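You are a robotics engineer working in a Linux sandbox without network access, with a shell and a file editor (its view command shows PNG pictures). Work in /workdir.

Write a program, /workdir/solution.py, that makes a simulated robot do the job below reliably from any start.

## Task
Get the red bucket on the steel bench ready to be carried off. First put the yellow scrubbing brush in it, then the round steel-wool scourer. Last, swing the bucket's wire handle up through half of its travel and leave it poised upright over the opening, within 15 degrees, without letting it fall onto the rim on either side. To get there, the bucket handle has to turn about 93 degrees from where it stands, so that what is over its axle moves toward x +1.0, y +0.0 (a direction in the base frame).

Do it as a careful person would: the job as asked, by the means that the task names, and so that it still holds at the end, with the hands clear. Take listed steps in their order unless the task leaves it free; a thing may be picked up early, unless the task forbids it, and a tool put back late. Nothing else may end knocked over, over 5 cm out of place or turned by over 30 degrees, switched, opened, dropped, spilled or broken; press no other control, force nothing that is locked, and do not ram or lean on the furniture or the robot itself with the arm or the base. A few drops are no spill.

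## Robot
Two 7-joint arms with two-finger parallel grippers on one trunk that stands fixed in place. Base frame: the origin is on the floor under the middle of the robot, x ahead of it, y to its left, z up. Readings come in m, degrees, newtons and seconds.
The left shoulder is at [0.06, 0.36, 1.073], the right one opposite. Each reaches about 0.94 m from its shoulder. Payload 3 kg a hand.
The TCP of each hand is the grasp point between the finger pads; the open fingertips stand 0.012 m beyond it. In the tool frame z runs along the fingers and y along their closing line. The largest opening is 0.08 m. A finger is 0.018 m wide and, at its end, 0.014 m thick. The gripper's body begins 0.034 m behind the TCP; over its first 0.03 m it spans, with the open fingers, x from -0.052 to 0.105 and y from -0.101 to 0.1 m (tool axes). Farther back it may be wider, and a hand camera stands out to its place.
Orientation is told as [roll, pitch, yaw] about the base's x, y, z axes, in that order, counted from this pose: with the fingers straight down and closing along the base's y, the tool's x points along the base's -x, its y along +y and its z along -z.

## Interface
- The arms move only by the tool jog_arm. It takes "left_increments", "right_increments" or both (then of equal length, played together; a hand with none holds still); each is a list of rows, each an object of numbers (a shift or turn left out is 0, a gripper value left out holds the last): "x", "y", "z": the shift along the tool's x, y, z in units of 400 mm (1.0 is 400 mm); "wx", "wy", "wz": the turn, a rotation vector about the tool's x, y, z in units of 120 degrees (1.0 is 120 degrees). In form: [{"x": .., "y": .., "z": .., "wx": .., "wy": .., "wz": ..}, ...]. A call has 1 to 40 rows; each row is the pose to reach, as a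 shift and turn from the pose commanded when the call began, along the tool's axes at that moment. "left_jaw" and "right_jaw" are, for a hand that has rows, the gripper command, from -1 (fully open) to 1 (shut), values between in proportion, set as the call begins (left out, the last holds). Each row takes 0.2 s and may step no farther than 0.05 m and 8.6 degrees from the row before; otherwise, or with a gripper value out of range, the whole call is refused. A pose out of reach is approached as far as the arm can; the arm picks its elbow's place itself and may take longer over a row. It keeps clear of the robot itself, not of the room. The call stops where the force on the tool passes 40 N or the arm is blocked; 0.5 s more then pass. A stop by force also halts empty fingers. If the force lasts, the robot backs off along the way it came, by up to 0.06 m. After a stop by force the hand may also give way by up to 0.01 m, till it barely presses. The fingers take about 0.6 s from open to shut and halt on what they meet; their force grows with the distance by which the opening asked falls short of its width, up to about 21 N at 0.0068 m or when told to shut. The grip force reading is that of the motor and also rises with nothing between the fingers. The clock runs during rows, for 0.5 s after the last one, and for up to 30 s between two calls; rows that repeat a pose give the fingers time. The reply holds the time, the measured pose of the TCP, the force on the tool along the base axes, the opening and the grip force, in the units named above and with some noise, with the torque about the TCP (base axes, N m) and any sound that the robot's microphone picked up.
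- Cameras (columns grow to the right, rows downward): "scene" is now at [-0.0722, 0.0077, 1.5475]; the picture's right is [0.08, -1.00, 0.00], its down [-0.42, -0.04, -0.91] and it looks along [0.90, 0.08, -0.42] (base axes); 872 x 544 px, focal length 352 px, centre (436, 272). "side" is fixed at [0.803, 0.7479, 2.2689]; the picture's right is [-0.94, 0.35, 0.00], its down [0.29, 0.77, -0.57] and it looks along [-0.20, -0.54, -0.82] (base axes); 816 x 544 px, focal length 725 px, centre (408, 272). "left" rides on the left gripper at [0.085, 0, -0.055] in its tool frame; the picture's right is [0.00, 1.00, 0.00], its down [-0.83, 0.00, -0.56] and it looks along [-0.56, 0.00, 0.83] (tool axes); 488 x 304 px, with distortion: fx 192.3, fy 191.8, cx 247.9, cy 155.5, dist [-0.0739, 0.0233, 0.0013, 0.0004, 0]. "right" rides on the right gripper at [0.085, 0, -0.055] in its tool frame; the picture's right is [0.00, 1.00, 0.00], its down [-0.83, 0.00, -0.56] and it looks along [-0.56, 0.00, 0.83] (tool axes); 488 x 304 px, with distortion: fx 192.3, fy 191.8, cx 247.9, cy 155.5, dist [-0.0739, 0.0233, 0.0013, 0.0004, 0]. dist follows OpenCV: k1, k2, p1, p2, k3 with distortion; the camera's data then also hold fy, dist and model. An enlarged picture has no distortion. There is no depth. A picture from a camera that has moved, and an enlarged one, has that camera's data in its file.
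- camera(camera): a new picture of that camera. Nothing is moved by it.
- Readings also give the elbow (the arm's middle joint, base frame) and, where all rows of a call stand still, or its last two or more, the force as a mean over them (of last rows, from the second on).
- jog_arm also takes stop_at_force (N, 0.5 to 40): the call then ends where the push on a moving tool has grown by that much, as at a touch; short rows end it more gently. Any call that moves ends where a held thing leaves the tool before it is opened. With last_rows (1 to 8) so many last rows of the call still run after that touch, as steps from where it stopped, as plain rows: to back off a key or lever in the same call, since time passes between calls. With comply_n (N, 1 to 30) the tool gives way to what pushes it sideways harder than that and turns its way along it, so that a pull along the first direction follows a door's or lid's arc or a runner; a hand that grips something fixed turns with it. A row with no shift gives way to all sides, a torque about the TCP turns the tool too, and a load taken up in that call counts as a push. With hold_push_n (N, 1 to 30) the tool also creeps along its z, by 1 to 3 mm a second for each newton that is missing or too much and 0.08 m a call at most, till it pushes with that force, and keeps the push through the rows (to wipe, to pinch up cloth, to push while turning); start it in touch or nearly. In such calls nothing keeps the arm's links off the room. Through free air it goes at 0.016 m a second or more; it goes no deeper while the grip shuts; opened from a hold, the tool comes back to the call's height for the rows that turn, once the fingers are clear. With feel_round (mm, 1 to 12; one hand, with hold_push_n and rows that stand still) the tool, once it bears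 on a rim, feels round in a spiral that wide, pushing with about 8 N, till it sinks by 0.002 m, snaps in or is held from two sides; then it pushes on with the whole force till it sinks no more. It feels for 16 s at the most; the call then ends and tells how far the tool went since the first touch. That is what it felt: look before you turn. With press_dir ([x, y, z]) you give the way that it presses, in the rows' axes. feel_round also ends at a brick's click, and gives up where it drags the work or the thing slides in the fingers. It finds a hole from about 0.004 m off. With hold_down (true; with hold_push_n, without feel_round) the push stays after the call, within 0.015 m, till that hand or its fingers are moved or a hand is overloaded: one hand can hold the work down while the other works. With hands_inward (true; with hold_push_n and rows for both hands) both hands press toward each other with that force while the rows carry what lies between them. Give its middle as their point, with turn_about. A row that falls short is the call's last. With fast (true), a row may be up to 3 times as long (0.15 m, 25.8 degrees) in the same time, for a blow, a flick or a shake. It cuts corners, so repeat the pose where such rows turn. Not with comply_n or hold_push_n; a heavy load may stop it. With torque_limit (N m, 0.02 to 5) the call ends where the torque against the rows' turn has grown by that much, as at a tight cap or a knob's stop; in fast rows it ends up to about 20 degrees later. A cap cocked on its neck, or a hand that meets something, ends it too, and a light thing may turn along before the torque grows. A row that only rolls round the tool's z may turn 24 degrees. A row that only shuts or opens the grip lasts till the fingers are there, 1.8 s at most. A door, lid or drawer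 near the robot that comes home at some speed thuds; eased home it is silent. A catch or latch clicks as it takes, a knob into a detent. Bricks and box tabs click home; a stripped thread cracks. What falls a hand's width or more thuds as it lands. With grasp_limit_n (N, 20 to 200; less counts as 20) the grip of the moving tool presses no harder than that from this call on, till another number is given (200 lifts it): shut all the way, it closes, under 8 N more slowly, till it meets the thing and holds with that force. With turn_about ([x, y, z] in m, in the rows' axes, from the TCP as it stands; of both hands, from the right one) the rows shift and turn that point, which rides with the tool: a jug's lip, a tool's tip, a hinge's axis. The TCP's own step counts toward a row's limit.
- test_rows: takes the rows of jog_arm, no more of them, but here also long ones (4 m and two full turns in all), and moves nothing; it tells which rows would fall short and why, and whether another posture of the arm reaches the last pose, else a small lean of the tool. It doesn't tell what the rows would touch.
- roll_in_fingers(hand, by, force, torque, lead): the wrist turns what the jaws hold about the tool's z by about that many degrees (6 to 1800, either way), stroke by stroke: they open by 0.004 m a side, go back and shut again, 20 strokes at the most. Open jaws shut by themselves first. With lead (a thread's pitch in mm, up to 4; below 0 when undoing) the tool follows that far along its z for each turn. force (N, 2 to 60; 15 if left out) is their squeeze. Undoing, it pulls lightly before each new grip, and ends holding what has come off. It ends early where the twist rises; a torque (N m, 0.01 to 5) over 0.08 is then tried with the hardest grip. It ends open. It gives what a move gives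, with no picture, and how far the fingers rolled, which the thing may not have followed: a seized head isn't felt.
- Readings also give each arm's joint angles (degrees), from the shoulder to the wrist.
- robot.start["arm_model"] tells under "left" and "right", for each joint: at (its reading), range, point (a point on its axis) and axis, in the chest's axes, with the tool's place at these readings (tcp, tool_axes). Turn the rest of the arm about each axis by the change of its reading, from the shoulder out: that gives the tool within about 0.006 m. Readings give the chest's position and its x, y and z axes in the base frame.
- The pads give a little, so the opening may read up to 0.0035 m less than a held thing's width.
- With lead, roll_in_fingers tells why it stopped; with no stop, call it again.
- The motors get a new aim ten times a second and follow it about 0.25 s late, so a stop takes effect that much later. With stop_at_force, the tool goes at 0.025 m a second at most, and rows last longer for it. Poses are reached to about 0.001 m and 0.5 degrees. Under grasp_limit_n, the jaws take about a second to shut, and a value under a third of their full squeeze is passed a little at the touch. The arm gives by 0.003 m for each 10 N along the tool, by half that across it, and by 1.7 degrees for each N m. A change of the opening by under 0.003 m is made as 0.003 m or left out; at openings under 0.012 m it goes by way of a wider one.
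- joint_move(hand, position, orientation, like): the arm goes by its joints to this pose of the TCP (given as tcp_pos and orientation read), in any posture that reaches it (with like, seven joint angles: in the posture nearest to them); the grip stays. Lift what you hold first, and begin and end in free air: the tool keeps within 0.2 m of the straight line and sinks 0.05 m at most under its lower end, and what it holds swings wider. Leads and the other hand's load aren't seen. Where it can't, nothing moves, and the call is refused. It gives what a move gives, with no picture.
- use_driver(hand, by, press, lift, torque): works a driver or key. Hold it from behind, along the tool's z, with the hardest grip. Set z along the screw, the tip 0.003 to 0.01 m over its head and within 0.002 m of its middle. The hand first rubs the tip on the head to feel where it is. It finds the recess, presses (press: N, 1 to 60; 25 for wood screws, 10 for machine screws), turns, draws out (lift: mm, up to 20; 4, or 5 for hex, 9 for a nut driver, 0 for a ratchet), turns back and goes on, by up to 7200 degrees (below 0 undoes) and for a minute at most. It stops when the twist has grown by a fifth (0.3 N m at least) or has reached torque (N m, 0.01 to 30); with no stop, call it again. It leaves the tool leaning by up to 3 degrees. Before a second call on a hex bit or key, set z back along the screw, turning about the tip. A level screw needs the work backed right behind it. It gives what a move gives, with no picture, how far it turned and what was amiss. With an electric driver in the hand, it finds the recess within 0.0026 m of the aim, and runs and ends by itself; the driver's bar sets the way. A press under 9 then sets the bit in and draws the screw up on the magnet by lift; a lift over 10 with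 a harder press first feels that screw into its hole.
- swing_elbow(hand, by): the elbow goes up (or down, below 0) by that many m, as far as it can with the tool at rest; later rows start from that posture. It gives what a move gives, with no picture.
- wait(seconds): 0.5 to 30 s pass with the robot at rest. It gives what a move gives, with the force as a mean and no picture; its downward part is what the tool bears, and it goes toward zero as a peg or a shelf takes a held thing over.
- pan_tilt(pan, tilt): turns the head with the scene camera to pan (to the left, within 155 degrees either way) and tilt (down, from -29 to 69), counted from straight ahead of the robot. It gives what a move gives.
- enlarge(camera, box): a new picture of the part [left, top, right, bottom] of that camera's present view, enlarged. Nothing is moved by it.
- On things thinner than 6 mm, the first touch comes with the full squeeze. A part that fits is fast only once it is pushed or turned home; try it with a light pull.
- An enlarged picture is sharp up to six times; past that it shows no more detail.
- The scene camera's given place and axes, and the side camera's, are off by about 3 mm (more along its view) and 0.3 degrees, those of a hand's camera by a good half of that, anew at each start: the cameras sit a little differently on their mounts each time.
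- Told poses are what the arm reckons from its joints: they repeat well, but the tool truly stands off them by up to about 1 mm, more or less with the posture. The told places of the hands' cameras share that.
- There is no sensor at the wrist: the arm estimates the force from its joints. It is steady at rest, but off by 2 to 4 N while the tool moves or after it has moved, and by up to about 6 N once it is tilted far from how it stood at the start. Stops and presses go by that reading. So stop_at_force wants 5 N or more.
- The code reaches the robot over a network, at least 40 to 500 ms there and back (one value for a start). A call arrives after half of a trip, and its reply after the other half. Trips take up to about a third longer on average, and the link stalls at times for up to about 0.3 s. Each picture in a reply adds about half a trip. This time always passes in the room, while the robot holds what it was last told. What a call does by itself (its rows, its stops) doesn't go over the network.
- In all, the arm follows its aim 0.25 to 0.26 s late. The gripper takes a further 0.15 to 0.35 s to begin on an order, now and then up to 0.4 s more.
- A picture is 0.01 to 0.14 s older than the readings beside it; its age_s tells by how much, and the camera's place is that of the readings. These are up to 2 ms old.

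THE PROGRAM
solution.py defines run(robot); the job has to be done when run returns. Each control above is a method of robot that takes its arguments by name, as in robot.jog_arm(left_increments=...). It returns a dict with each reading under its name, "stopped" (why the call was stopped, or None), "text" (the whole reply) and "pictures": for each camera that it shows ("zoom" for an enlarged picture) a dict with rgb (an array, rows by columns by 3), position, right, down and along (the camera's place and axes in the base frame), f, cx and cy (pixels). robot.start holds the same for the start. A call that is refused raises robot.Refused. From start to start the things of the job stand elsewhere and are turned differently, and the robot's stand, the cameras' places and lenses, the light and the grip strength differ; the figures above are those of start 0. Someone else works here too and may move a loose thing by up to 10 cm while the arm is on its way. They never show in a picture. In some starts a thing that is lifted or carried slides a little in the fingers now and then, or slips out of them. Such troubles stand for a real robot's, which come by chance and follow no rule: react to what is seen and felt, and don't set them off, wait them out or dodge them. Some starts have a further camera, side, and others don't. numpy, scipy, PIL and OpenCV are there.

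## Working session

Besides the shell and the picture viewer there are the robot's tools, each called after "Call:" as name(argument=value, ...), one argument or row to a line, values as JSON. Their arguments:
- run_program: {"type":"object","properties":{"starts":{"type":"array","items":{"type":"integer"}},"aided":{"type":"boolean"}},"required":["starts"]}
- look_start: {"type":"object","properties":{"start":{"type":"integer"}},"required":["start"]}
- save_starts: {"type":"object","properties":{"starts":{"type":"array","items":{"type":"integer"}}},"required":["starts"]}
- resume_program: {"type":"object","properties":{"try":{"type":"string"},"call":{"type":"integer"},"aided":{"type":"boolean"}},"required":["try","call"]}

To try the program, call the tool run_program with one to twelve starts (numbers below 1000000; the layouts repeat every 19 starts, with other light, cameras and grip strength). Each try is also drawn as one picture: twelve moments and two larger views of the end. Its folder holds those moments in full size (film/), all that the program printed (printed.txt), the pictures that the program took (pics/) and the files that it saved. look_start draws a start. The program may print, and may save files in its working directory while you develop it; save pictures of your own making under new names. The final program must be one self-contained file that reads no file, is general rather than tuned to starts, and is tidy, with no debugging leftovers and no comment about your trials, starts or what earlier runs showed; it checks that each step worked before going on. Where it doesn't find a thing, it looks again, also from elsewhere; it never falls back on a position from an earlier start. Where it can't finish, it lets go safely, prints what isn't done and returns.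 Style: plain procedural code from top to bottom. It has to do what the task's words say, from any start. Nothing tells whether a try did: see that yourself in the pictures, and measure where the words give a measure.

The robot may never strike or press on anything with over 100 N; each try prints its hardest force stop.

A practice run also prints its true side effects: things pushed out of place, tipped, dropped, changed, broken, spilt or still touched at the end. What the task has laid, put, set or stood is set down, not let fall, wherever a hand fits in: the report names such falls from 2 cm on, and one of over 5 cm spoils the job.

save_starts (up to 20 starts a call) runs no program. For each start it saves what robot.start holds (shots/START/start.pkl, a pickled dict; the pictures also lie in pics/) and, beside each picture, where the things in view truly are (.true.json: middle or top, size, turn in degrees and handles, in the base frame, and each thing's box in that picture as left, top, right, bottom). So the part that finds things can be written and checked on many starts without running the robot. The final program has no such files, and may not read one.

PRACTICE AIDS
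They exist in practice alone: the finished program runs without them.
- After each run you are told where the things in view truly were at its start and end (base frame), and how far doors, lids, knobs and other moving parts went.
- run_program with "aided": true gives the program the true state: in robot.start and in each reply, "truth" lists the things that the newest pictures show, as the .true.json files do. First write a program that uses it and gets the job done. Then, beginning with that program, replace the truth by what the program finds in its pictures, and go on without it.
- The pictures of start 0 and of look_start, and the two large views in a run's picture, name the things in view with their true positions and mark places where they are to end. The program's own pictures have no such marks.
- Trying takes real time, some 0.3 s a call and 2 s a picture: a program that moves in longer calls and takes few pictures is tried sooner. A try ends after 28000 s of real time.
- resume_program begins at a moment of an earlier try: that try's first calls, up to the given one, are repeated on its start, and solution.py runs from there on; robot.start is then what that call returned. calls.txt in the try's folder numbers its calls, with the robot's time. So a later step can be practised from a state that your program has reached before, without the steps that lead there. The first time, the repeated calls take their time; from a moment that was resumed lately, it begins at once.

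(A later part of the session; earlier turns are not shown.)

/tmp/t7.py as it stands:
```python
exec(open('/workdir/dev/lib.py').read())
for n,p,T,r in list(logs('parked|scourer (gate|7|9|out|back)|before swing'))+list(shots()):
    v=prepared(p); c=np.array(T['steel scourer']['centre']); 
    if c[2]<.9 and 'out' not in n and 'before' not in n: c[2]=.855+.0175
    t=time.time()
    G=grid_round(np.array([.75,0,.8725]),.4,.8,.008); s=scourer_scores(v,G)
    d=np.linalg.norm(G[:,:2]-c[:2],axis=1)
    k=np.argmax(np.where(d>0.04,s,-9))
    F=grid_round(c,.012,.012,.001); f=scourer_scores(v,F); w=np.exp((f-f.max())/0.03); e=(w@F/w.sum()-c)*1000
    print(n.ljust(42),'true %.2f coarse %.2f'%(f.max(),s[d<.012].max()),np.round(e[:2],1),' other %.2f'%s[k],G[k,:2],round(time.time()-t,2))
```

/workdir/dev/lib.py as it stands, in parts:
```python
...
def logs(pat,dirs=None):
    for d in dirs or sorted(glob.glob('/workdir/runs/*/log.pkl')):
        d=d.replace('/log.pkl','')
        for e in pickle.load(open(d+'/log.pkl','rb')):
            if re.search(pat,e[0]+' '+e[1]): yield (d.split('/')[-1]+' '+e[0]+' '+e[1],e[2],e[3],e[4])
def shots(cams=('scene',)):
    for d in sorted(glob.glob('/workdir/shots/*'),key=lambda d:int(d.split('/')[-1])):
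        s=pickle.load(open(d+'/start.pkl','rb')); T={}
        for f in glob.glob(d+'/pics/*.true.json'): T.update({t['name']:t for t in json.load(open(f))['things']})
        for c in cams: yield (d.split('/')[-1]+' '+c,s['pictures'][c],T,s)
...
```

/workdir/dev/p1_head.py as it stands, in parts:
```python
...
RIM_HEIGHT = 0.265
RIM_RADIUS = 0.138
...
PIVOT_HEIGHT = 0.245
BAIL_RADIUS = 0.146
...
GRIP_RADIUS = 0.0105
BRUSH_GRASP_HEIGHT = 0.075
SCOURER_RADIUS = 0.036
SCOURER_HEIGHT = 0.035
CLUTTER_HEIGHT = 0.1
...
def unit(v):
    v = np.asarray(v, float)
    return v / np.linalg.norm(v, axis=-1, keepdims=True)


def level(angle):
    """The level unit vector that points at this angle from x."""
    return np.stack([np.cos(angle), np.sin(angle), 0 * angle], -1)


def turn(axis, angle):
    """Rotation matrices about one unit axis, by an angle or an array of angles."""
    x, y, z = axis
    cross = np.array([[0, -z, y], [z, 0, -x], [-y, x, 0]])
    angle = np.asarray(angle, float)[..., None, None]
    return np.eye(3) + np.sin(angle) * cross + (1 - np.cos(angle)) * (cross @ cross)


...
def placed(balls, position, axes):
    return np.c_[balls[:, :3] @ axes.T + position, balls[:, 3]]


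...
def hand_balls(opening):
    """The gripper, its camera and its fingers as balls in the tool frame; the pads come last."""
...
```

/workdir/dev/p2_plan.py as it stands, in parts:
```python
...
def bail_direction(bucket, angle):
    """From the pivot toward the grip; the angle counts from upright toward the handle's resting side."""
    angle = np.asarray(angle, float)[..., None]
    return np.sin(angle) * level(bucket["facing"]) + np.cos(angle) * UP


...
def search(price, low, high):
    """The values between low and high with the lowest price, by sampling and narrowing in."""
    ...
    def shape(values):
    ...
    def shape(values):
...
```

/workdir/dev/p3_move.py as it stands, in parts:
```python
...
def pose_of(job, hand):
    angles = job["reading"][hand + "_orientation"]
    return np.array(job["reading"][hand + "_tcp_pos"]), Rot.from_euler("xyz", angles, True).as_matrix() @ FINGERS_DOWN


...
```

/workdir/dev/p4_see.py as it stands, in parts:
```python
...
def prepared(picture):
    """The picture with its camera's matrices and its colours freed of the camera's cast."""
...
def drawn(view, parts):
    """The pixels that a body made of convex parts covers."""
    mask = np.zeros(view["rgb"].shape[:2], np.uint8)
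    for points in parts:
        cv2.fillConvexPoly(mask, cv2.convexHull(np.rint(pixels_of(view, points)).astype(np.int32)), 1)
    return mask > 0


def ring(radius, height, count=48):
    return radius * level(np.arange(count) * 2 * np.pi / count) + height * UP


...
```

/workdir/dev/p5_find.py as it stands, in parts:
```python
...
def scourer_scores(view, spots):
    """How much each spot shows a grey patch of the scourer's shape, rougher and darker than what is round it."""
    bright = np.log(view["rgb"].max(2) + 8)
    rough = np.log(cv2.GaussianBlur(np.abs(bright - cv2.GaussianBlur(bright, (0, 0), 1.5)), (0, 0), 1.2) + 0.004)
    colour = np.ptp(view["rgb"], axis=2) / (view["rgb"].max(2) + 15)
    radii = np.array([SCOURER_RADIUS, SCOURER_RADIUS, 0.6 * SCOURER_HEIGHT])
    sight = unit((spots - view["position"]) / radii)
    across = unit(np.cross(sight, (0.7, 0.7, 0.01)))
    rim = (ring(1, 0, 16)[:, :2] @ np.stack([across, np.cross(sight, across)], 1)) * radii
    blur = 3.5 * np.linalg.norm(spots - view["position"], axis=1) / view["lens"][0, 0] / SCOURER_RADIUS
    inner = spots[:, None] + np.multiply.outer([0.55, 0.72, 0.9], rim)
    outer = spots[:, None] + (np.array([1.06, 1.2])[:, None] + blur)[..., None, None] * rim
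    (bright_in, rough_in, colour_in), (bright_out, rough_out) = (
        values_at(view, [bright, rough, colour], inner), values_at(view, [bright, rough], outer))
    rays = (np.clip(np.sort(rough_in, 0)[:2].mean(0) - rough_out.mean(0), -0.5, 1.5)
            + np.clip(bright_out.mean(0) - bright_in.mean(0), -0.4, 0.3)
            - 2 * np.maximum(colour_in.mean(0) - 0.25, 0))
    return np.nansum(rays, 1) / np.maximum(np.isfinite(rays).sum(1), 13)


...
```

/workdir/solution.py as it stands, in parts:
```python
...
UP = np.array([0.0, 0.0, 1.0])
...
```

```bash
cd /workdir; python - <<'E'
s=open('/workdir/dev/p5_find.py').read()
s=s.replace('''    rough = np.log(cv2.GaussianBlur(np.abs(bright - cv2.GaussianBlur(bright, (0, 0), 1.5)), (0, 0), 1.2) + 0.004)
''','''    rough = np.log(np.sqrt(np.abs(cv2.cornerMinEigenVal(bright, 5))) + 0.008)
    rough[view["own"]] = np.nan
''')
s=s.replace("np.maximum(np.isfinite(rays).sum(1), 13)","np.maximum(np.isfinite(rays).sum(1), 11)")
open('/workdir/dev/p5_find.py','w').write(s)
s=open('/workdir/dev/lib.py').read()
s+='''
def own_mask(view,balls):
    m=np.zeros(view['rgb'].shape[:2],np.uint8)
    d=(balls[:,:3]-view['position'])@view['axes'][2]
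    balls=balls[d>balls[:,3]+0.01]
    S=unit(np.vstack([ring(np.cos(e),np.sin(e),8) for e in np.radians([-45,0,45])]+[[UP,-UP]]))
    return drawn(view,[b[:3]+b[3]*S for b in balls])
def prep(n,p,r):
    v=prepared(p); cam=n.split()[-1]
    v['own']=np.zeros(v['rgb'].shape[:2],bool)
    if cam in('left','right'):
        job={'reading':r}; pos,ax=pose_of(job,cam)
        b=hand_balls(r[cam+'_width'])[-6:].copy(); b[:,3]+=0.003
        v['own']=own_mask(v,placed(b,pos,ax))
    return v
'''
open('/workdir/dev/lib.py','w').write(s)
E
sed -i 's/v=prepared(p); c=np/v=prep(n,p,r); c=np/' /tmp/t7.py; python /tmp/t7.py | grep -v "parked right"
```

```text
005_start0 parked left                     true 1.63 coarse 1.59 [-0.2 -1.6]  other 0.98 [1.03 0.28] 0.32
005_start0 parked scene                    true 1.79 coarse 1.77 [ 4.1 -0.6]  other 1.07 [1.094 0.6  ] 0.37
005_start0 steel scourer gate left         true 1.65 coarse 1.63 [0.3 0.3]  other 0.72 [0.982 0.368] 0.26
005_start0 steel scourer 7 left            true 1.66 coarse 1.60 [-0.1  0.1]  other 0.57 [0.614 0.464] 0.22
005_start0 steel scourer 9 left            true 1.25 coarse 1.13 [-5.4  1.8]  other 0.66 [0.622 0.344] 0.22
005_start0 steel scourer out left          true 1.33 coarse -0.14 [ 3.4 -1.2]  other 0.64 [0.734 0.088] 0.24
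005_start0 before swing scene              true -0.31 coarse -0.58 [-3.5  4.5]  other 1.01 [1.094 0.6  ] 0.38
006_start1 parked left                     true 1.70 coarse 1.69 [ 0.6 -7. ]  other 1.05 [0.766 0.344] 0.25
006_start1 parked scene                    true 1.74 coarse 1.71 [4.3 7.3]  other 1.03 [1.15 0.12] 0.44
006_start1 steel scourer gate left         true 1.71 coarse 1.59 [-1.7  0.1]  other 0.71 [1.006 0.728] 0.24
006_start1 steel scourer 7 left            true 1.46 coarse 1.38 [ 0.4 -1.1]  other 0.66 [0.774 0.32 ] 0.22
006_start1 steel scourer 9 left            true 0.95 coarse 0.86 [-5.4  1.3]  other 0.67 [0.79  0.208] 0.22
006_start1 steel scourer out left          true 1.02 coarse 0.95 [-1.6 -2.4]  other 0.81 [0.742 0.328] 0.25
006_start1 before swing scene              true -0.32 coarse -0.33 [ -6.5 -11. ]  other 1.03 [1.134 0.112] 0.37
006_start10 parked left                    true 1.66 coarse 1.66 [-2.7 -0.8]  other 1.14 [0.694 0.536] 0.25
006_start10 parked scene                   true 1.66 coarse 1.61 [-5.4 -6.1]  other 0.95 [0.75 0.48] 0.44
006_start10 steel scourer gate left        true 1.52 coarse 1.49 [ 0.6 -0.6]  other 1.07 [0.814 0.328] 0.24
006_start10 steel scourer 7 left           true 1.75 coarse 1.64 [1.5 1.6]  other 0.39 [0.878 0.36 ] 0.23
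006_start10 steel scourer 9 left           true 1.70 coarse 1.60 [3.7 1.3]  other 0.39 [0.918 0.488] 0.23
006_start10 steel scourer out left         true 1.13 coarse 1.07 [-2.   1.6]  other 1.12 [ 0.918 -0.776] 0.24
006_start10 before swing scene             true -0.69 coarse -0.75 [ 6.5 -5.5]  other 1.02 [0.75 0.48] 0.38
006_start3 parked left                     true 1.77 coarse 1.76 [-1.3  5.8]  other 1.01 [ 1.118 -0.56 ] 0.24
006_start3 parked scene                    true 1.70 coarse 1.69 [7.5 4.1]  other 0.90 [0.382 0.136] 0.42
006_start3 steel scourer gate left         true 1.70 coarse 1.60 [-2.2  1.1]  other 0.90 [0.55  0.424] 0.23
006_start3 steel scourer 7 left            true 1.75 coarse 1.57 [-1.6  0.4]  other 0.41 [0.622 0.376] 0.22
006_start3 steel scourer 9 left            true 1.61 coarse 1.34 [-2.2 -0.2]  other 0.39 [0.774 0.28 ] 0.22
006_start3 steel scourer out left          true 1.05 coarse 0.89 [0.8 4.8]  other 1.26 [ 0.678 -0.8  ] 0.24
006_start3 before swing scene              true -0.35 coarse -0.69 [11.5 10.8]  other 0.89 [0.382 0.136] 0.36
006_start6 parked left                     true 1.70 coarse 1.68 [-2.4  2.7]  other 1.18 [0.702 0.536] 0.25
006_start6 parked scene                    true 1.74 coarse 1.71 [-9.3  1.8]  other 0.97 [0.902 0.392] 0.46
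006_start6 steel scourer gate left         true 1.71 coarse 1.71 [-0.3 -2.7]  other 0.93 [0.782 0.44 ] 0.26
006_start6 steel scourer 7 left            true 1.78 coarse 1.77 [-0.7 -1.6]  other 0.40 [0.886 0.472] 0.24
006_start6 steel scourer 9 left            true 1.60 coarse 1.17 [0.6 0.4]  other 0.39 [0.95  0.352] 0.22
006_start6 steel scourer out left          true 1.59 coarse 1.46 [-3.8 -1.6]  other 0.73 [0.838 0.152] 0.24
006_start6 before swing scene              true -0.74 coarse -0.76 [2.3 5.1]  other 0.89 [0.742 0.432] 0.36
006_start7 parked left                     true 1.63 coarse 1.61 [ 3.5 -6.3]  other 0.88 [ 1.078 -0.064] 0.24
006_start7 parked scene                    true 1.64 coarse 1.62 [-2.8 -2.9]  other 0.91 [0.382 0.136] 0.43
006_start7 steel scourer gate left         true 1.43 coarse 1.42 [-2.  -3.3]  other 0.75 [ 0.854 -0.456] 0.25
006_start7 steel scourer 7 left            true 1.23 coarse 1.08 [-3.4 -2.3]  other 0.82 [ 0.75  -0.584] 0.24
006_start7 steel scourer 9 left            true 1.24 coarse 1.20 [-8.6  2. ]  other 0.60 [ 0.71  -0.696] 0.24
006_start7 steel scourer out left          true 1.13 coarse 1.08 [-0.6  0.4]  other 0.44 [0.55 0.72] 0.24
006_start7 before swing scene              true -0.59 coarse -0.72 [-3.7  4.5]  other 0.86 [0.382 0.136] 0.35
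006_start8 parked left                     true 1.69 coarse 1.69 [-0.2 -1.8]  other 1.05 [0.654 0.632] 0.24
006_start8 parked scene                    true 1.72 coarse 1.67 [3.5 0.1]  other 1.05 [1.134 0.6  ] 0.4
006_start8 steel scourer gate left         true 1.68 coarse 1.65 [ 0.6 -1.5]  other 1.17 [ 0.798 -0.248] 0.23
006_start8 steel scourer 7 left            true 1.36 coarse 1.34 [ 0.7 -4.2]  other 1.16 [ 0.854 -0.8  ] 0.23
006_start8 steel scourer back left         true 1.72 coarse 1.71 [ 1.7 -0.7]  other 1.12 [ 0.798 -0.248] 0.24
006_start8 steel scourer gate left         true 1.69 coarse 1.64 [1.1 0.7]  other 0.78 [1.086 0.28 ] 0.23
006_start8 steel scourer 7 left            true 1.46 coarse 1.46 [ 2.4 -2.6]  other 0.42 [0.71 0.44] 0.2
006_start8 steel scourer 9 left            true 1.05 coarse 0.84 [-2.   0.1]  other 0.57 [0.686 0.264] 0.21
006_start8 steel scourer out left          true 1.16 coarse 1.04 [5.8 0. ]  other 0.79 [ 0.862 -0.576] 0.23
006_start8 before swing scene              true -0.48 coarse -0.51 [ -3.1 -11.1]  other 1.03 [0.702 0.432] 0.35
0 scene                                    true 1.79 coarse 1.77 [ 3.8 -0.6]  other 1.02 [1.094 0.6  ] 0.35
1 scene                                    true 1.73 coarse 1.71 [3.1 7.4]  other 1.06 [0.558 0.24 ] 0.34
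2 scene                                    true 1.78 coarse 1.78 [3.5 2.3]  other 0.88 [0.446 0.376] 0.35
3 scene                                    true 1.73 coarse 1.72 [8.  4.3]  other 0.88 [0.382 0.136] 0.35
4 scene                                    true 1.72 coarse 1.68 [1.  6.2]  other 0.95 [0.79  0.784] 0.35
5 scene                                    true 1.48 coarse 1.42 [-7.6 -0.5]  other 0.93 [0.414 0.376] 0.34
6 scene                                    true 1.75 coarse 1.74 [-8.5  3.4]  other 0.93 [0.742 0.432] 0.34
7 scene                                    true 1.70 coarse 1.68 [-1.7 -3.7]  other 0.92 [0.382 0.136] 0.35
8 scene                                    true 1.76 coarse 1.70 [ 3.6 -0.7]  other 1.02 [1.142 0.6  ] 0.35
9 scene                                    true 1.79 coarse 1.76 [-1.5 -1.7]  other 0.88 [1.038 0.544] 0.35
10 scene                                   true 1.71 coarse 1.70 [-2.4 -5.7]  other 1.01 [0.75 0.48] 0.37
11 scene                                   true 1.78 coarse 1.77 [ 4.3 -2.7]  other 0.98 [0.758 0.432] 0.38
12 scene                                   true 1.53 coarse 1.51 [ 0.2 -1.8]  other 1.02 [1.118 0.184] 0.35
13 scene                                   true 1.76 coarse 1.73 [3.2 3.3]  other 0.93 [0.71 0.44] 0.35
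14 scene                                   true 1.78 coarse 1.75 [1.1 1.5]  other 0.99 [0.606 0.384] 0.37
15 scene                                   true 1.80 coarse 1.74 [-9.  -2.8]  other 0.94 [0.406 0.112] 0.37
16 scene                                   true 1.79 coarse 1.78 [0.5 1.1]  other 0.82 [0.438 0.136] 0.38
17 scene                                   true 1.77 coarse 1.76 [-1.3  2.3]  other 0.91 [ 1.118 -0.408] 0.44
18 scene                                   true 1.35 coarse 1.32 [-1.5 -9.8]  other 1.04 [1.102 0.552] 0.4
```

```bash
cd /workdir; cat > dev/p4_see.py <<'E'
# ---------------------------------------------------------------- pictures

def prepared(picture):
    """The picture with its camera's matrices and its colours freed of the camera's cast."""
    rgb = cv2.GaussianBlur(picture["rgb"].astype(np.float32), (0, 0), 0.7) + 1
    pixels = rgb[::3, ::3].reshape(-1, 3)
    grey = pixels[(pixels.min(1) > 0.8 * pixels.max(1)) & (pixels.max(1) > 60) & (pixels.max(1) < 235)]
    if len(grey) > 0.1 * len(pixels):
        rgb = rgb / np.median(grey / grey.mean(1, keepdims=True), 0)
    lens = np.array([[picture["f"], 0, picture["cx"] - 0.5],
                     [0, picture.get("fy") or picture["f"], picture["cy"] - 0.5], [0, 0, 1]])
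    dist = picture.get("dist")
    return {"rgb": rgb, "position": np.array(picture["position"], float), "lens": lens,
            "dist": np.zeros(5) if dist is None else np.array(dist, float),
            "axes": np.array([picture["right"], picture["down"], picture["along"]], float),
            "own": np.zeros(rgb.shape[:2], bool)}


def pixels_of(view, points):
    """Where points show in the picture; those far out of view are put outside it."""
    local = (points - view["position"]) @ view["axes"].T
    x, y = (local[..., k] / np.maximum(local[..., 2], 1e-3) for k in (0, 1))
    k1, k2, p1, p2, k3 = view["dist"]
    square = np.minimum(x * x + y * y, 4.0)
    radial = 1 + square * (k1 + square * (k2 + square * k3))
    x, y = (x * radial + 2 * p1 * x * y + p2 * (square + 2 * x * x),
            y * radial + p1 * (square + 2 * y * y) + 2 * p2 * x * y)
    return np.clip(np.stack([x, y], -1) * np.diag(view["lens"])[:2] + view["lens"][:2, 2], -5000, 5000)


def rays_of(view, pixels):
    flat = cv2.undistortPoints(np.array(pixels, float).reshape(-1, 1, 2), view["lens"], view["dist"])[:, 0]
    return unit(np.c_[flat, np.ones(len(flat))] @ view["axes"])


def middle_ray(view, blob):
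    return rays_of(view, np.argwhere(blob).mean(0)[::-1])[0]


def values_at(view, images, points):
    """Each image's values where these points show; nan outside the picture and on the robot's own fingers."""
    column, row = np.moveaxis(pixels_of(view, points), -1, 0)
    return [map_coordinates(np.where(view["own"], np.nan, image), [row, column], order=1, cval=np.nan)
            for image in images]


def red_mask(view):
    red, green, blue = np.moveaxis(view["rgb"], -1, 0)
    return ((green + blue < 1.15 * red) & (np.abs(green - blue) < 0.17 * (red - np.minimum(green, blue)) + 2)
            & (red > 25))


def yellow_mask(view):
    red, green, blue = np.moveaxis(view["rgb"], -1, 0)
    return (green - blue > 0.24 * green + 3) & (green - blue > 0.5 * (red - blue)) & (green < 1.06 * red)


def blobs_of(mask, least):
    """The mask's larger patches, the largest first."""
    mask = cv2.morphologyEx(mask.astype(np.uint8), cv2.MORPH_OPEN, np.ones((3, 3), np.uint8))
    joined = cv2.dilate(mask, np.ones((5, 5), np.uint8))
    count, labels = cv2.connectedComponents(joined)
    areas = np.bincount(labels[mask > 0], minlength=count)
    return [(labels == k) & (mask > 0) for k in np.argsort(-areas)[:6] if areas[k] >= least]


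def outline_of(view, blob, gap):
    """Rays along a patch's outer edge, but for the picture's border and the fingers; small gaps are shut."""
    blob = cv2.morphologyEx(blob.astype(np.uint8), cv2.MORPH_CLOSE, np.ones((gap, gap), np.uint8))
    doubled = cv2.resize(blob, None, fx=2, fy=2, interpolation=cv2.INTER_NEAREST)
    pixels = np.vstack(cv2.findContours(doubled, cv2.RETR_EXTERNAL, cv2.CHAIN_APPROX_NONE)[0])[:, 0]
    inside = ((pixels > 5) & (pixels < np.array(doubled.shape[::-1]) - 6)).all(1)
    pixels = pixels[inside & ~view["own"][pixels[:, 1] // 2, pixels[:, 0] // 2]]
    return rays_of(view, pixels[::len(pixels) // 200 + 1] / 2 - 0.25) if len(pixels) > 20 else np.zeros((0, 3))


def outline_misses(view, rays, parts):
    """By how far each ray passes outside (+) or through (-) a body made of convex parts."""
    misses = []
    for points in parts:
        offset = points - view["position"]
        along = unit(offset.mean(0))
        across = unit(np.cross(along, (0.3, 0.9, 0.1)))
        flat = offset @ np.c_[across, np.cross(along, across)] / np.maximum(offset @ along, 1e-3)[:, None]
        corners = offset[cv2.convexHull(flat.astype(np.float32), returnPoints=False)[:, 0]]
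        normals = unit(np.cross(corners, np.roll(corners, -1, 0)) + 1e-15)
        normals *= -np.sign(normals @ along)[:, None]
        misses.append((rays @ normals.T * np.linalg.norm(corners, axis=1)).max(1))
    return np.min(misses, 0)


def fit_outlines(sights, parts_of, first, hold, scales):
    """The values at which a body's outline runs along the seen ones, given as (view, rays), and the misfit.

    hold tells how strongly each value is kept at its first guess. Rays that miss by far have no say;
    the misfit, from 0 to 1, is about their share.
    """
    def residuals(change, scale):
        parts = parts_of(first + change)
        miss = np.concatenate([outline_misses(view, rays, parts) for view, rays in sights]) / scale
        return np.r_[miss / np.sqrt(1 + miss ** 2), hold * change]

    change = np.zeros(len(first))
    for scale in scales:
        fit = least_squares(residuals, change, args=(scale,), x_scale=scale, max_nfev=12, ftol=1e-3)
        change = fit.x
    return first + change, np.mean(fit.fun[:-len(first)] ** 2)


def drawn(view, parts):
    """The pixels that a body made of convex parts covers."""
    mask = np.zeros(view["rgb"].shape[:2], np.uint8)
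    for points in parts:
        cv2.fillConvexPoly(mask, cv2.convexHull(np.rint(pixels_of(view, points)).astype(np.int32)), 1)
    return mask > 0


def ring(radius, height, count=48):
    return radius * level(np.arange(count) * 2 * np.pi / count) + height * UP


def globe(radii):
    """Points on an ellipsoid with these half axes."""
    return radii * np.vstack([ring(np.cos(rise), np.sin(rise), 12) for rise in np.radians([-70, -35, 0, 35, 70])])


def grid_round(middle, half_x, half_y, step):
    x, y = np.meshgrid(np.arange(-half_x, half_x + step / 2, step), np.arange(-half_y, half_y + step / 2, step))
    return middle + np.c_[x.ravel(), y.ravel(), np.zeros(x.size)]


E
cat > dev/p5_find.py <<'E'
# ---------------------------------------------------------------- recognising the things

def bucket_parts(foot):
    lip = np.vstack([ring(RIM_RADIUS + 0.001, RIM_HEIGHT - 0.01), ring(RIM_RADIUS - 0.001, RIM_HEIGHT - 0.001)])
    wall = np.vstack([ring(0.101, 0.002), ring(0.128, RIM_HEIGHT - 0.015)])
    return [foot + lip, foot + wall]


def spot_bucket(view):
    """The foot of the bucket from a picture that shows all of it, or None."""
    fits = []
    for blob in blobs_of(red_mask(view), 800)[:3]:
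        rays = outline_of(view, blob, 9)
        if len(rays) > 50:
            distance = view["lens"][0, 0] * np.sqrt(0.085 / blob.sum())
            first = view["position"] + distance * middle_ray(view, blob) - 0.55 * RIM_HEIGHT * UP
            fits.append(fit_outlines([(view, rays)], bucket_parts, first, 0, (0.05, 0.015, 0.004)))
    foot, misfit = min(fits, key=lambda fit: fit[1], default=(None, 1))
    return foot if misfit < 0.5 else None


def fit_bucket(views, near, height_free):
    """The foot of the bucket from pictures that may show it only in part, or None."""
    sights = []
    for view in views:
        expected = drawn(view, bucket_parts(near))
        blobs = [blob for blob in blobs_of(red_mask(view), 800) if expected[blob].mean() > 0.3]
        rays = outline_of(view, np.any(blobs, 0), 9) if blobs else []
        if len(rays) > 50:
            sights.append((view, rays))
    if not sights:
        return None
    hold = np.array([1, 1, 1 if height_free else 1e4])
    fits = [fit_outlines(sights, bucket_parts, first, hold, (0.012, 0.004))
            for first in np.vstack([near, near + ring(0.03, 0, 5), near + ring(0.08, 0, 9)])]
    foot, misfit = min(fits, key=lambda fit: fit[1])
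    return foot if misfit < 0.65 else None


def grip_scores(view, foot, facings, bails):
    """How much a white bar shows at the place of the handle's grip, for each facing and angle."""
    middle = foot + PIVOT_HEIGHT * UP + BAIL_RADIUS * bail_direction({"facing": facings}, bails)
    axis = level(facings + np.pi / 2)
    along = middle + np.multiply.outer(np.array([-0.056, -0.037, -0.02, 0, 0.02, 0.037, 0.056]), axis)
    sideways = GRIP_RADIUS * unit(np.cross(axis, along - view["position"]))
    points = along + np.multiply.outer(np.array([-1.6, -0.6, 0.6, 1.6]), sideways)
    white = values_at(view, [np.log(view["rgb"].min(2) + 20)], points)[0]
    steps = np.vstack([white[1, 1:-1] - white[0, 1:-1], white[2, 1:-1] - white[3, 1:-1],
                       white[1:3, 1] - white[1:3, 0], white[1:3, -2] - white[1:3, -1]])
    return np.nan_to_num(np.tanh(steps / 0.3)).mean(0)


def fit_handle(views, foot, facings, bails):
    """The facing and angle of the handle, among those given, that the pictures bear out, or None."""
    facings, bails = (x.ravel() for x in np.meshgrid(facings, bails))
    scores = np.mean([grip_scores(view, foot, facings, bails) for view in views], 0)
    best = np.argmax(scores)
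    near = (np.abs(facings - facings[best]) < 0.15) & (np.abs(bails - bails[best]) < 0.15)
    weights = np.exp((scores - scores[best]) / 0.03) * near
    return np.average([facings, bails], 1, weights), scores[best]


def brush_axes(brush):
    return turn(UP, brush["yaw"]) @ turn((1, 0, 0), brush["roll"])


def brush_parts():
    """The brush's yellow body as convex parts round its middle; its pointed nose is toward x."""
    edge = [(-0.079, 0.014), (-0.071, 0.022), (0.036, 0.03), (0.06, 0.023), (0.08, 0.003)]
    plate = np.array([(x, side * y, z) for x, y in edge for side in (-1, 1) for z in (-0.0166, -0.006)])
    arch = [np.array([x, 0, z]) + globe(np.array([0.0114, 0.0134, 0.0105])) for x, z in
            ((-0.0644, -0.002), (-0.0634, 0.0206), (-0.053, 0.034), (0.035, 0.034), (0.0486, 0.018), (0.0506, -0.002))]
    return [plate] + [np.vstack(ends) for ends in zip(arch, arch[1:])]


def fit_brush(view, surface, near, within):
    """The brush as it stands or lies on a surface of that height within reach of a place, or None."""
    parts, fits = brush_parts(), []

    def parts_at(values, roll):
        axes = brush_axes({"yaw": values[3] / 0.08, "roll": roll})
        return [points @ axes.T + values[:3] for points in parts]

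    for blob in blobs_of(yellow_mask(view), 40):
        ray, rays = middle_ray(view, blob), outline_of(view, blob, 3)
        distance = (surface + 0.045 - view["position"][2]) / min(ray[2], -0.05)
        middle = view["position"] + distance * ray
        area = blob.sum() * (distance / view["lens"][0, 0]) ** 2
        if len(rays) < 20 or not 0.002 < area < 0.04 or np.linalg.norm((middle - near)[:2]) > within:
            continue
        rough = []
        for roll, height in BRUSH_RESTS:
            for yaw in np.arange(8) * np.pi / 4:
                first = np.r_[middle[:2], surface + height, 0.08 * yaw]
                rough.append(fit_outlines([(view, rays[::3])], lambda values: parts_at(values, roll), first,
                                          np.array([0, 0, 1e4, 0]), [0.012]) + (roll,))
        for first, _, roll in sorted(rough, key=lambda fit: fit[1] + 0.03 * abs(fit[2]))[:5]:
            values, misfit = fit_outlines([(view, rays)], lambda values: parts_at(values, roll), first,
                                          np.array([0, 0, 300, 0]), (0.006, 0.003))
            covered = drawn(view, parts_at(values, roll)) & ~view["own"]
            match = (covered & blob).sum() / (covered | blob).sum()
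            fits.append({"middle": values[:3], "yaw": values[3] / 0.08, "roll": roll,
                         "match": match - 0.5 * misfit - 0.03 * abs(roll), "iou": match, "misfit": misfit})
    return max(fits, key=lambda fit: fit["match"], default=None)


def scourer_scores(view, spots):
    """How much each spot shows a grey patch of the scourer's shape, rougher and darker than what is round it."""
    bright = np.log(view["rgb"].max(2) + 8)
    rough = np.log(np.sqrt(np.abs(cv2.cornerMinEigenVal(bright, 5))) + 0.008)
    colour = np.ptp(view["rgb"], axis=2) / (view["rgb"].max(2) + 15)
    radii = np.array([SCOURER_RADIUS, SCOURER_RADIUS, 0.6 * SCOURER_HEIGHT])
    sight = unit((spots - view["position"]) / radii)
    across = unit(np.cross(sight, (0.7, 0.7, 0.01)))
    rim = (ring(1, 0, 16)[:, :2] @ np.stack([across, np.cross(sight, across)], 1)) * radii
    blur = 3.5 * np.linalg.norm(spots - view["position"], axis=1) / view["lens"][0, 0] / SCOURER_RADIUS
    inner = spots[:, None] + np.multiply.outer([0.55, 0.72, 0.9], rim)
    outer = spots[:, None] + (np.array([1.06, 1.2])[:, None] + blur)[..., None, None] * rim
    bright_in, rough_in, colour_in = values_at(view, [bright, rough, colour], inner)
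    bright_out, rough_out = values_at(view, [bright, rough], outer)
    spokes = (np.clip(np.sort(rough_in, 0)[:2].mean(0) - rough_out.mean(0), -0.5, 1.5)
              + np.clip(bright_out.mean(0) - bright_in.mean(0), -0.4, 0.3)
              - 2 * np.maximum(colour_in.mean(0) - 0.25, 0))
    return np.nansum(spokes, 1) / np.maximum(np.isfinite(spokes).sum(1), 11)


E
python - <<'E'
s=open('/workdir/dev/p1_head.py').read()
s=s.replace("BRUSH_GRASP_HEIGHT = 0.075\n","BRUSH_GRASP_HEIGHT = 0.075\nBRUSH_RESTS = ((0.0, 0.042), (1.85, 0.026), (-1.85, 0.026))  # its roll and the height of its middle\n")
open('/workdir/dev/p1_head.py','w').write(s)
E
cat > /tmp/t8.py <<'E'
exec(open('/workdir/dev/lib.py').read())
for n,p,T,r in list(shots()):
    v=prep(n,p,r); t=time.time(); foot=np.array(T['bucket']['centre'][:2]+[.855]); f=spot_bucket(v)
    h,sc=fit_handle([v],f,np.radians(np.arange(0,360,2.)),np.radians(np.arange(0,100,1.5)))
    b=fit_brush(v,f[2],f,1.0); tb=T['scrubbing brush']
    print(n,np.round((f-foot)*1000,1),np.round(np.degrees(h),1),round(sc,2),'| brush',np.round((b['middle']-tb['centre'])*1000,1),round((np.degrees(b['yaw'])-tb['yaw']+180)%360-180,1),b['roll'],np.round([b['iou'],b['misfit']],2),round(time.time()-t,1))
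E
python /tmp/t8.py
```

```text
0 scene [ 5.2  1.  -2.6] [180.1  92.9] 0.99 | brush [-0.3  2.1  3.2] 0.6 0.0 [0.95 0.13] 2.2
1 scene [ 6.2  9.5 -4.1] [180.6  92.7] 0.98 | brush [-2.8 13.2  0.6] 1.2 0.0 [0.92 0.15] 2.0
2 scene [0.9 2.3 2.4] [179.7  92.8] 0.98 | brush [-3.7  3.1  6.5] 0.1 0.0 [0.96 0.1 ] 2.1
3 scene [-4.2  3.5  6.6] [179.9  93.4] 0.98 | brush [-9.4  4.5  9.7] -0.6 0.0 [0.93 0.11] 2.0
4 scene [-0.5  6.4  1.8] [180.2  92.8] 0.98 | brush [-6.7  8.8  6.3] 0.7 0.0 [0.97 0.09] 2.0
5 scene [-3.3  3.4 -3.6] [180.1  92.7] 0.98 | brush [-7.   4.9  0.8] 0.4 0.0 [0.97 0.11] 2.2
6 scene [-3.2  2.7 -5.9] [180.4  92.6] 0.98 | brush [-8.1  6.8 -2.1] 1.0 0.0 [0.96 0.15] 2.0
7 scene [ 1.7 -0.4 -4.9] [179.9  92.9] 0.99 | brush [ 0.1  0.6 -0.9] 0.6 0.0 [0.98 0.07] 2.0
8 scene [ 3.   2.6 -1.8] [179.7  92.8] 0.99 | brush [-2.4  5.2  2.8] 0.1 0.0 [0.95 0.1 ] 2.0
9 scene [ 2.2  1.7 -5.5] [180.   92.9] 0.99 | brush [-3.4  0.5 -3.9] 0.6 0.0 [0.95 0.13] 2.0
10 scene [-4.7 -4.5  1.1] [179.9  92.5] 0.98 | brush [-9.4 -3.9  4.9] -0.7 0.0 [0.95 0.12] 2.1
11 scene [ 6.3 -1.7 -1.6] [179.8  93.1] 0.97 | brush [-5.5  0.8  7.1] 0.8 0.0 [0.96 0.2 ] 1.9
12 scene [-0.5  1.7  0.5] [180.4  92.6] 0.98 | brush [-4.9  6.8  6.4] 0.2 0.0 [0.95 0.13] 2.0
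13 scene [0.1 4.8 1.6] [179.6  93.2] 0.97 | brush [-7.2  6.2  6.7] 0.5 0.0 [0.96 0.13] 1.9
14 scene [-2.1  1.4  1.9] [180.  93.] 0.99 | brush [-5.9  1.9  7.1] -0.6 0.0 [0.96 0.13] 1.8
15 scene [-3.4  1.3 -5.3] [180.1  92.7] 0.99 | brush [-5.5  3.6 -3.3] -0.1 0.0 [0.96 0.09] 2.0
16 scene [-0.6  2.1 -1.2] [180.1  92.5] 0.98 | brush [-10.4   6.4   4.1] -0.6 0.0 [0.95 0.17] 1.8
17 scene [-4.2 -0.4 -1.3] [180.2  92.8] 0.99 | brush [-11.2   5.1   3.3] 0.3 0.0 [0.96 0.16] 1.9
18 scene [ 1.8 -0.  -0.1] [179.9  92.9] 0.99 | brush [-5.3  3.8  3.7] 0.3 0.0 [0.98 0.1 ] 1.9
```

```bash
cd /workdir; cat > /tmp/t9.py <<'E'
exec(open('/workdir/dev/lib.py').read())
rng=np.random.default_rng(0)
for d in sorted(glob.glob('/workdir/runs/*/log.pkl')):
    L=list(logs('',[d])); V={n.split(' ',1)[1]:(prep(n,p,r),T) for n,p,T,r in L}
    T=V['parked scene'][1]; foot=np.array(T['bucket']['centre'][:2]+[.855])
    f=spot_bucket(V['parked scene'][0]); t=time.time()
    f2=fit_bucket([V[k][0] for k in ('parked scene','parked left','parked right')],f,True)
    print(d,np.round((f-foot)*1000,1),np.round((f2-foot)*1000,1),round(time.time()-t,1))
    for k,(v,T) in V.items():
        foot=np.array(T['bucket']['centre'][:2]+[.855])
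        if re.search('over|out|swing| in ',k):
            off=level(rng.uniform(0,7))*rng.choice([0.005,0.1])
            f=fit_bucket([v],foot+off,False)
            s='   %-30s off %.3f'%(k,np.linalg.norm(off))+(' None' if f is None else ' %s'%np.round((f-foot)*1000,1))
            if re.search('swing|end',k):
                h,sc=fit_handle([v],foot if f is None or 'scene' not in k else f,np.radians(np.arange(150,210,1.)),np.radians(np.arange(-100,100,1.)))
                s+=' handle %s %.2f true %s'%(np.round(np.degrees(h),1),sc,T['bucket handle']['now'])
            print(s)
E
python /tmp/t9.py
```

```text
/workdir/runs/005_start0/log.pkl [ 5.   0.3 -2.4] [1.3 0.3 0.5] 0.5
   scrubbing brush over right     off 0.100 [0.1 3.6 0. ]
   scrubbing brush over scene     off 0.005 [ 1.6  0.2 -0. ]
   scrubbing brush in right       off 0.005 [35.6 27.9 -0. ]
   scrubbing brush out right      off 0.100 [-2.2  0.7 -0. ]
   steel scourer over left        off 0.100 [ 2.4 -0.7  0. ]
   steel scourer over scene       off 0.100 [ 1.2  0.6 -0. ]
   steel scourer in left          off 0.005 [ 23.8 -34.1  -0. ]
   steel scourer out left         off 0.100 [ 2.8 -0.4  0. ]
   before swing scene             off 0.100 [ 2.2 -0.1 -0. ] handle [180.   93.2] 0.99 true 93.0
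   swing gate left                off 0.005 [-2.2  3.5  0. ] handle [180.2  92.9] 0.98 true 93.0
   swing 2 left                   off 0.005 [-2.   3.5  0. ] handle [182.2  92.2] 0.96 true 93.0
   swing 3 left                   off 0.100 [-1.8  4.1  0. ] handle [181.3  92.1] 0.89 true 93.0
   swing 6 left                   off 0.005 [0.6 2.9 0. ] handle [168.1 -77.7] 0.68 true 70.5
   swing 11 left                  off 0.005 [-3.  2.  0.] handle [178.7  32.2] 0.69 true 31.0
   swing 15 left                  off 0.005 [-2.1  3.   0. ] handle [186.6  90. ] 0.93 true 0.0
   swing out left                 off 0.100 [-2.6  2.7  0. ] handle [179.6   0.7] 0.95 true 0.0
/workdir/runs/006_start1/log.pkl [ 5.1  9.5 -3.5] [ 6.3  8.7 -3.8] 0.8
   scrubbing brush over right     off 0.100 [1.6 0.8 0. ]
   scrubbing brush over scene     off 0.005 [ 0.1  9.7 -0. ]
   scrubbing brush in right       off 0.005 [   8.7 -109.2    0. ]
   scrubbing brush out right      off 0.100 [1.6 1.2 0. ]
   steel scourer over left        off 0.100 [11.3  0.8  0. ]
   steel scourer over scene       off 0.005 [ 0.6 10.2 -0. ]
   steel scourer in left          off 0.100 None
   steel scourer out left         off 0.100 [-6.9 -3.2  0. ]
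   before swing scene             off 0.100 [ 0.8  9.8 -0. ] handle [180.7  93. ] 0.98 true 93.0
   swing gate right               off 0.100 [-0.7 -0.   0. ] handle [179.4  92.1] 0.96 true 93.0
   swing 2 right                  off 0.100 [-0.6  0.5  0. ] handle [179.3  91.8] 0.96 true 93.0
   swing 3 right                  off 0.100 [-0.8  2.   0. ] handle [179.1  91.6] 0.90 true 93.0
   swing 15 right                 off 0.100 None handle [181.6  -0.9] 0.68 true -0.9
   swing 17 right                 off 0.005 [ 0.4 -0.2  0. ] handle [181.9  -0.7] 0.88 true -0.9
/workdir/runs/006_start10/log.pkl [-5.  -4.6  1.2] [ 5.3 -1.1 -4.9] 0.7
   scrubbing brush over right     off 0.005 [17.7 -0.9  0. ]
   scrubbing brush over scene     off 0.005 [-3.6 -4.1  0. ]
   scrubbing brush in right       off 0.005 None
   scrubbing brush out right      off 0.100 [-0.4  3.3  0. ]
   steel scourer over left        off 0.100 [ 5.1 13.7 -0. ]
   steel scourer over scene       off 0.100 [-3.9 -4.8 -0. ]
   steel scourer in left          off 0.100 None
   steel scourer out left         off 0.005 [ 3.1  8.3 -0. ]
   before swing scene             off 0.100 [-2.8 -4.9  0. ] handle [180.2  92.5] 0.98 true 93.0
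   swing gate left                off 0.005 [ 2.5  2.1 -0. ] handle [179.8  92.1] 0.99 true 93.0
   swing 2 left                   off 0.100 [ 2.7  2.  -0. ] handle [182.3  91.8] 0.97 true 93.0
   swing 3 left                   off 0.005 [ 3.4  2.5 -0. ] handle [178.5  92. ] 0.83 true 93.0
   swing 15 left                  off 0.100 [ 0.8  4.8 -0. ] handle [189.8  -0.8] 0.73 true -0.3
   swing 17 left                  off 0.005 [ 0.5  4.  -0. ] handle [181.    0.2] 0.99 true -0.3
/workdir/runs/006_start3/log.pkl [-4.4  3.2  6.7] [1.  3.1 0.9] 0.6
   scrubbing brush over right     off 0.100 [-1.1  1.9 -0. ]
   scrubbing brush over scene     off 0.100 [2.1 4.3 0. ]
   scrubbing brush in right       off 0.100 None
   scrubbing brush out right      off 0.100 [-1.3  1.4 -0. ]
   steel scourer over left        off 0.005 [2.7 3.7 0. ]
   steel scourer over scene       off 0.100 [1.9 4.8 0. ]
   steel scourer in left          off 0.100 [-87.4  80.4  -0. ]
   steel scourer out left         off 0.100 [2.4 4.9 0. ]
   before swing scene             off 0.005 [3.  4.5 0. ] handle [180.2  93. ] 0.99 true 93.0
   swing gate left                off 0.005 [1.1 3.4 0. ] handle [180.2  92.1] 0.99 true 93.0
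   swing 2 left                   off 0.005 [0.3 3.6 0. ] handle [182.   91.7] 0.97 true 93.0
   swing 3 left                   off 0.100 [ 13.4 -22.4   0. ] handle [180.3  92. ] 0.89 true 93.0
   swing 15 left                  off 0.005 [1.2 4.  0. ] handle [158.7  94. ] 0.68 true -0.3
   swing 17 left                  off 0.100 [1.  4.2 0. ] handle [179.2  -0.4] 0.96 true -0.3
/workdir/runs/006_start6/log.pkl [-3.7  2.7 -5.6] [ 0.3  4.  -3.6] 0.6
   scrubbing brush over right     off 0.005 [-0.6 -3.  -0. ]
   scrubbing brush over scene     off 0.005 [-11.5   1.7  -0. ]
   scrubbing brush in right       off 0.100 [-13.  146.4   0. ]
   scrubbing brush out right      off 0.100 [ 0.3 -3.3 -0. ]
   steel scourer over left        off 0.005 [-2.5 -1.6 -0. ]
   steel scourer over scene       off 0.100 [-10.    1.2  -0. ]
   steel scourer in left          off 0.100 None
   steel scourer out left         off 0.100 [-1.6 -1.8 -0. ]
   before swing scene             off 0.005 [-10.    0.9  -0. ] handle [180.4  92.7] 0.98 true 93.0
   swing gate left                off 0.005 [1.8 0.9 0. ] handle [180.9  91.8] 0.98 true 93.0
   swing 2 left                   off 0.005 [1.5 0.9 0. ] handle [182.2  91.1] 0.94 true 93.0
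   swing 3 left                   off 0.100 [1.7 1.1 0. ] handle [181.9  91.3] 0.91 true 93.0
   swing 15 left                  off 0.100 [-1.4  0.8 -0. ] handle [184.3   1.2] 0.64 true 0.3
   swing 17 left                  off 0.005 [-0.5  1.3  0. ] handle [181.2   0.6] 0.98 true 0.3
/workdir/runs/006_start7/log.pkl [ 2.7 -0.7 -5.6] [-1.1 -2.2  0.8] 0.5
   scrubbing brush over right     off 0.100 [-2.8 -0.8 -0. ]
   scrubbing brush over scene     off 0.100 [-3.7 -1.2 -0. ]
   scrubbing brush in right       off 0.100 None
   scrubbing brush out right      off 0.100 [-3.2 -1.2 -0. ]
   steel scourer over left        off 0.005 [-4.9  0.5  0. ]
   steel scourer over scene       off 0.100 [-2.2 -0.4 -0. ]
   steel scourer in left          off 0.005 None
   steel scourer out left         off 0.100 [-5.7  0.6  0. ]
   before swing scene             off 0.005 [-2.7 -1.  -0. ] handle [180.1  93.3] 1.00 true 93.0
   swing gate left                off 0.005 [-5.9  1.6 -0. ] handle [181.4  93.8] 0.99 true 93.0
   swing 2 left                   off 0.100 [-6.  2. -0.] handle [183.9  93.7] 0.96 true 93.0
   swing 3 left                   off 0.005 [-5.2  2.7 -0. ] handle [181.8  94. ] 0.78 true 93.0
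   swing 15 left                  off 0.005 [-0.6  0.   0. ] handle [150.4  29.1] 0.73 true 0.3
   swing 17 left                  off 0.005 [-7.3 -0.5  0. ] handle [179.7   1.8] 0.98 true 0.3
/workdir/runs/006_start8/log.pkl [ 3.5  2.6 -2.2] [-0.1  0.9  0.4] 0.5
   scrubbing brush over right     off 0.100 [19.4 -6.2  0. ]
   scrubbing brush over scene     off 0.100 [-0.1  2.3 -0. ]
   scrubbing brush in right       off 0.005 None
   scrubbing brush out right      off 0.100 [ 2.6  0.1 -0. ]
   steel scourer over left        off 0.005 [-1.8 -0.9  0. ]
   steel scourer over scene       off 0.100 [-0.3  2.3 -0. ]
   steel scourer in left          off 0.100 None
   steel scourer out left         off 0.005 [-1.3 -2.2  0. ]
   before swing scene             off 0.005 [ 0.6  2.1 -0. ] handle [179.9  93.2] 0.99 true 93.0
   swing gate left                off 0.100 [0.7 0.2 0. ] handle [181.1  91.9] 0.98 true 93.0
   swing 2 left                   off 0.005 [-0.   0.1  0. ] handle [182.9  91.3] 0.95 true 93.0
   swing 3 left                   off 0.100 [0.2 0.7 0. ] handle [181.8  91.3] 0.87 true 93.0
   swing 15 left                  off 0.100 [ 4.7  0.4 -0. ] handle [192.3  79.4] 0.65 true 0.2
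   swing 17 left                  off 0.005 [-3.1  0.3  0. ] handle [180.7   0.3] 0.98 true 0.2
```

```bash
cd /workdir; cat > /tmp/t10.py <<'E'
exec(open('/workdir/dev/lib.py').read())
for n,p,T,r in logs('parked right|brush (gate|7|9|back|out)|scourer (over|out) left'):
    v=prep(n,p,r); tb=T['scrubbing brush']; inb='out' in n or 'over' in n
    t=time.time(); b=fit_brush(v,.859 if inb else .855,np.array(tb['centre']),0.15)
    if b is None: print(n,None); continue
    print(n.ljust(42),np.round((b['middle']-tb['centre'])*1000,1),round((np.degrees(b['yaw'])-tb['yaw']+180)%360-180,1),b['roll'],tb['tilt'],np.round([b['iou'],b['misfit']],2),round(time.time()-t,1))
E
python /tmp/t10.py
```

```text
005_start0 parked right                    [4.  0.4 4.3] 0.4 0.0 0 [0.97 0.12] 1.0
005_start0 scrubbing brush gate right      [ 4.3  4.  -3.6] 0.2 0.0 0 [0.92 0.1 ] 1.0
005_start0 scrubbing brush 7 right         [ 0.6  1.5 -1.1] 0.3 0.0 0 [0.93 0.1 ] 1.1
005_start0 scrubbing brush 9 right         [-0.1  0.9 -2.3] 0.7 0.0 0 [0.93 0.09] 1.1
005_start0 scrubbing brush out right       [  4.2   3.6 -14.4] -7.6 -1.85 0 [0.43 0.43] 1.4
005_start0 steel scourer over left         [-2.7  0.8 -0.2] -1.2 0.0 0 [0.83 0.39] 1.0
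005_start0 steel scourer out left None
006_start1 parked right                    [-5.3 -1.3  5.2] 0.2 0.0 0 [0.96 0.2 ] 1.0
006_start1 scrubbing brush gate right      [-0.3 -1.2  1. ] -0.5 0.0 0 [0.97 0.07] 1.1
006_start1 scrubbing brush 7 right         [-0.1 -2.4  2. ] -0.1 0.0 0 [0.92 0.13] 1.1
006_start1 scrubbing brush 9 right         [-0.2 -2.8 -0.1] -0.1 0.0 0 [0.93 0.09] 1.0
006_start1 scrubbing brush out right       [-12.7  15.1  15.9] -3.0 0.0 106 [0.64 0.37] 1.1
006_start1 steel scourer over left         [-0.7 12.2 17.7] -177.7 0.0 106 [0.62 0.39] 1.0
006_start1 steel scourer out left          [-2.8 12.3 16.4] -177.1 0.0 106 [0.61 0.39] 1.1
006_start10 parked right                   [ 0.8 -1.2  2.9] -1.2 0.0 0 [0.96 0.13] 0.9
006_start10 scrubbing brush gate right     [ 0.9 -0.5  1.1] -0.8 0.0 0 [0.93 0.16] 1.0
006_start10 scrubbing brush 7 right        [0.5 3.7 0.9] -0.0 0.0 0 [0.94 0.04] 0.9
006_start10 scrubbing brush back right     [ 0.9 -0.9 -0.8] -0.2 0.0 0 [0.94 0.13] 1.0
006_start10 scrubbing brush gate right     [ 1.3 -0.7  0.1] -0.2 0.0 0 [0.93 0.15] 1.0
006_start10 scrubbing brush 7 right        [-1.8  0.6  1.3] -0.0 0.0 0 [0.97 0.04] 1.2
006_start10 scrubbing brush 9 right        [-2.2  0.5 -0.3] 0.1 0.0 0 [0.96 0.05] 1.1
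006_start10 scrubbing brush out right      [ 1.   1.8 -5. ] -1.2 0.0 0 [0.86 0.31] 1.3
006_start10 steel scourer over left        [-0.  -0.6 -7.2] -0.3 0.0 0 [0.85 0.09] 1.2
006_start10 steel scourer out left         [-1.4 -1.1 -7.3] -0.6 0.0 0 [0.86 0.11] 1.0
006_start3 parked right                    [-0.6 -1.5  3.5] 0.0 0.0 0 [0.96 0.13] 1.0
006_start3 scrubbing brush gate right      [-0.8  4.1 -1.9] 0.9 0.0 0 [0.92 0.18] 1.1
006_start3 scrubbing brush 7 right         [-0.3  2.5 -1.6] 1.0 0.0 0 [0.96 0.1 ] 1.2
006_start3 scrubbing brush 9 right         [-0.8  2.  -1.7] 0.6 0.0 0 [0.92 0.09] 1.2
006_start3 scrubbing brush out right       [-4.1 -1.3 -3.6] -0.9 0.0 0 [0.89 0.2 ] 1.2
006_start3 steel scourer over left         [ 2.   4.8 -0.2] 1.4 0.0 0 [0.95 0.04] 1.1
006_start3 steel scourer out left          [ 1.6  5.  -0.1] 0.6 0.0 0 [0.94 0.04] 1.2
006_start6 parked right                    [-1.   2.9  4.2] -0.6 0.0 0 [0.97 0.18] 1.0
006_start6 scrubbing brush gate right      [2.2 2.5 1.2] -0.5 0.0 0 [0.97 0.1 ] 1.0
006_start6 scrubbing brush 7 right         [-1.7  0.9  1.4] -0.3 0.0 0 [0.95 0.05] 1.1
006_start6 scrubbing brush 9 right         [-1.9  0.7  0.3] -0.2 0.0 0 [0.93 0.08] 1.1
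006_start6 scrubbing brush out right       [-4.7  9.8 11.5] 176.2 0.0 106 [0.56 0.42] 1.0
006_start6 steel scourer over left         [-15.4   4.3  14.1] -2.9 0.0 106 [0.66 0.41] 1.2
006_start6 steel scourer out left          [-14.3   4.6  12.9] -1.7 0.0 106 [0.67 0.4 ] 1.1
006_start7 parked right                    [ 3.8 -1.6 -0.8] 1.1 0.0 0 [0.95 0.1 ] 1.1
006_start7 scrubbing brush gate right      [ 2.2  0.5 -1.2] -0.5 0.0 0 [0.93 0.14] 1.1
006_start7 scrubbing brush 7 right         [-0.7  1.9 -0.5] 0.4 0.0 0 [0.96 0.04] 0.9
006_start7 scrubbing brush back right      [1.4 1.1 0.4] 0.6 0.0 0 [0.97 0.06] 0.9
006_start7 scrubbing brush gate right      [ 2.4  0.5 -1.6] 0.3 0.0 0 [0.92 0.16] 1.0
006_start7 scrubbing brush 7 right         [-0.3  0.  -1.1] 0.7 0.0 0 [0.95 0.08] 1.0
006_start7 scrubbing brush 9 right         [-0.8  0.3 -2.7] 0.9 0.0 0 [0.94 0.13] 1.1
006_start7 scrubbing brush out right       [-5.3 -3.2 -5.2] 0.2 0.0 0 [0.85 0.28] 1.2
006_start7 steel scourer over left         [-3.6  1.7 -2.4] -0.6 0.0 0 [0.78 0.42] 1.3
006_start7 steel scourer out left          [-3.2  1.3 -4.3] -0.6 0.0 0 [0.81 0.34] 1.2
006_start8 parked right                    [-4.2 -5.2  1.5] 0.2 0.0 0 [0.96 0.12] 1.0
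006_start8 scrubbing brush gate right      [ 2.2 -4.  -4.8] -0.6 0.0 0 [0.93 0.1 ] 1.1
006_start8 scrubbing brush 7 right         [-0.3 -4.2 -1.3] -0.4 0.0 0 [0.93 0.11] 1.2
006_start8 scrubbing brush 9 right         [-0.4 -3.5 -2.4] -0.1 0.0 0 [0.93 0.08] 1.2
006_start8 scrubbing brush out right       [ 4.3  3.7 -4. ] 0.3 0.0 0 [0.75 0.46] 1.3
006_start8 steel scourer over left         [ 0.9  1.  -2.9] 0.9 0.0 0 [0.74 0.4 ] 1.2
006_start8 steel scourer out left          [ 0.8  1.  -2.8] 1.0 0.0 0 [0.74 0.39] 1.1
```

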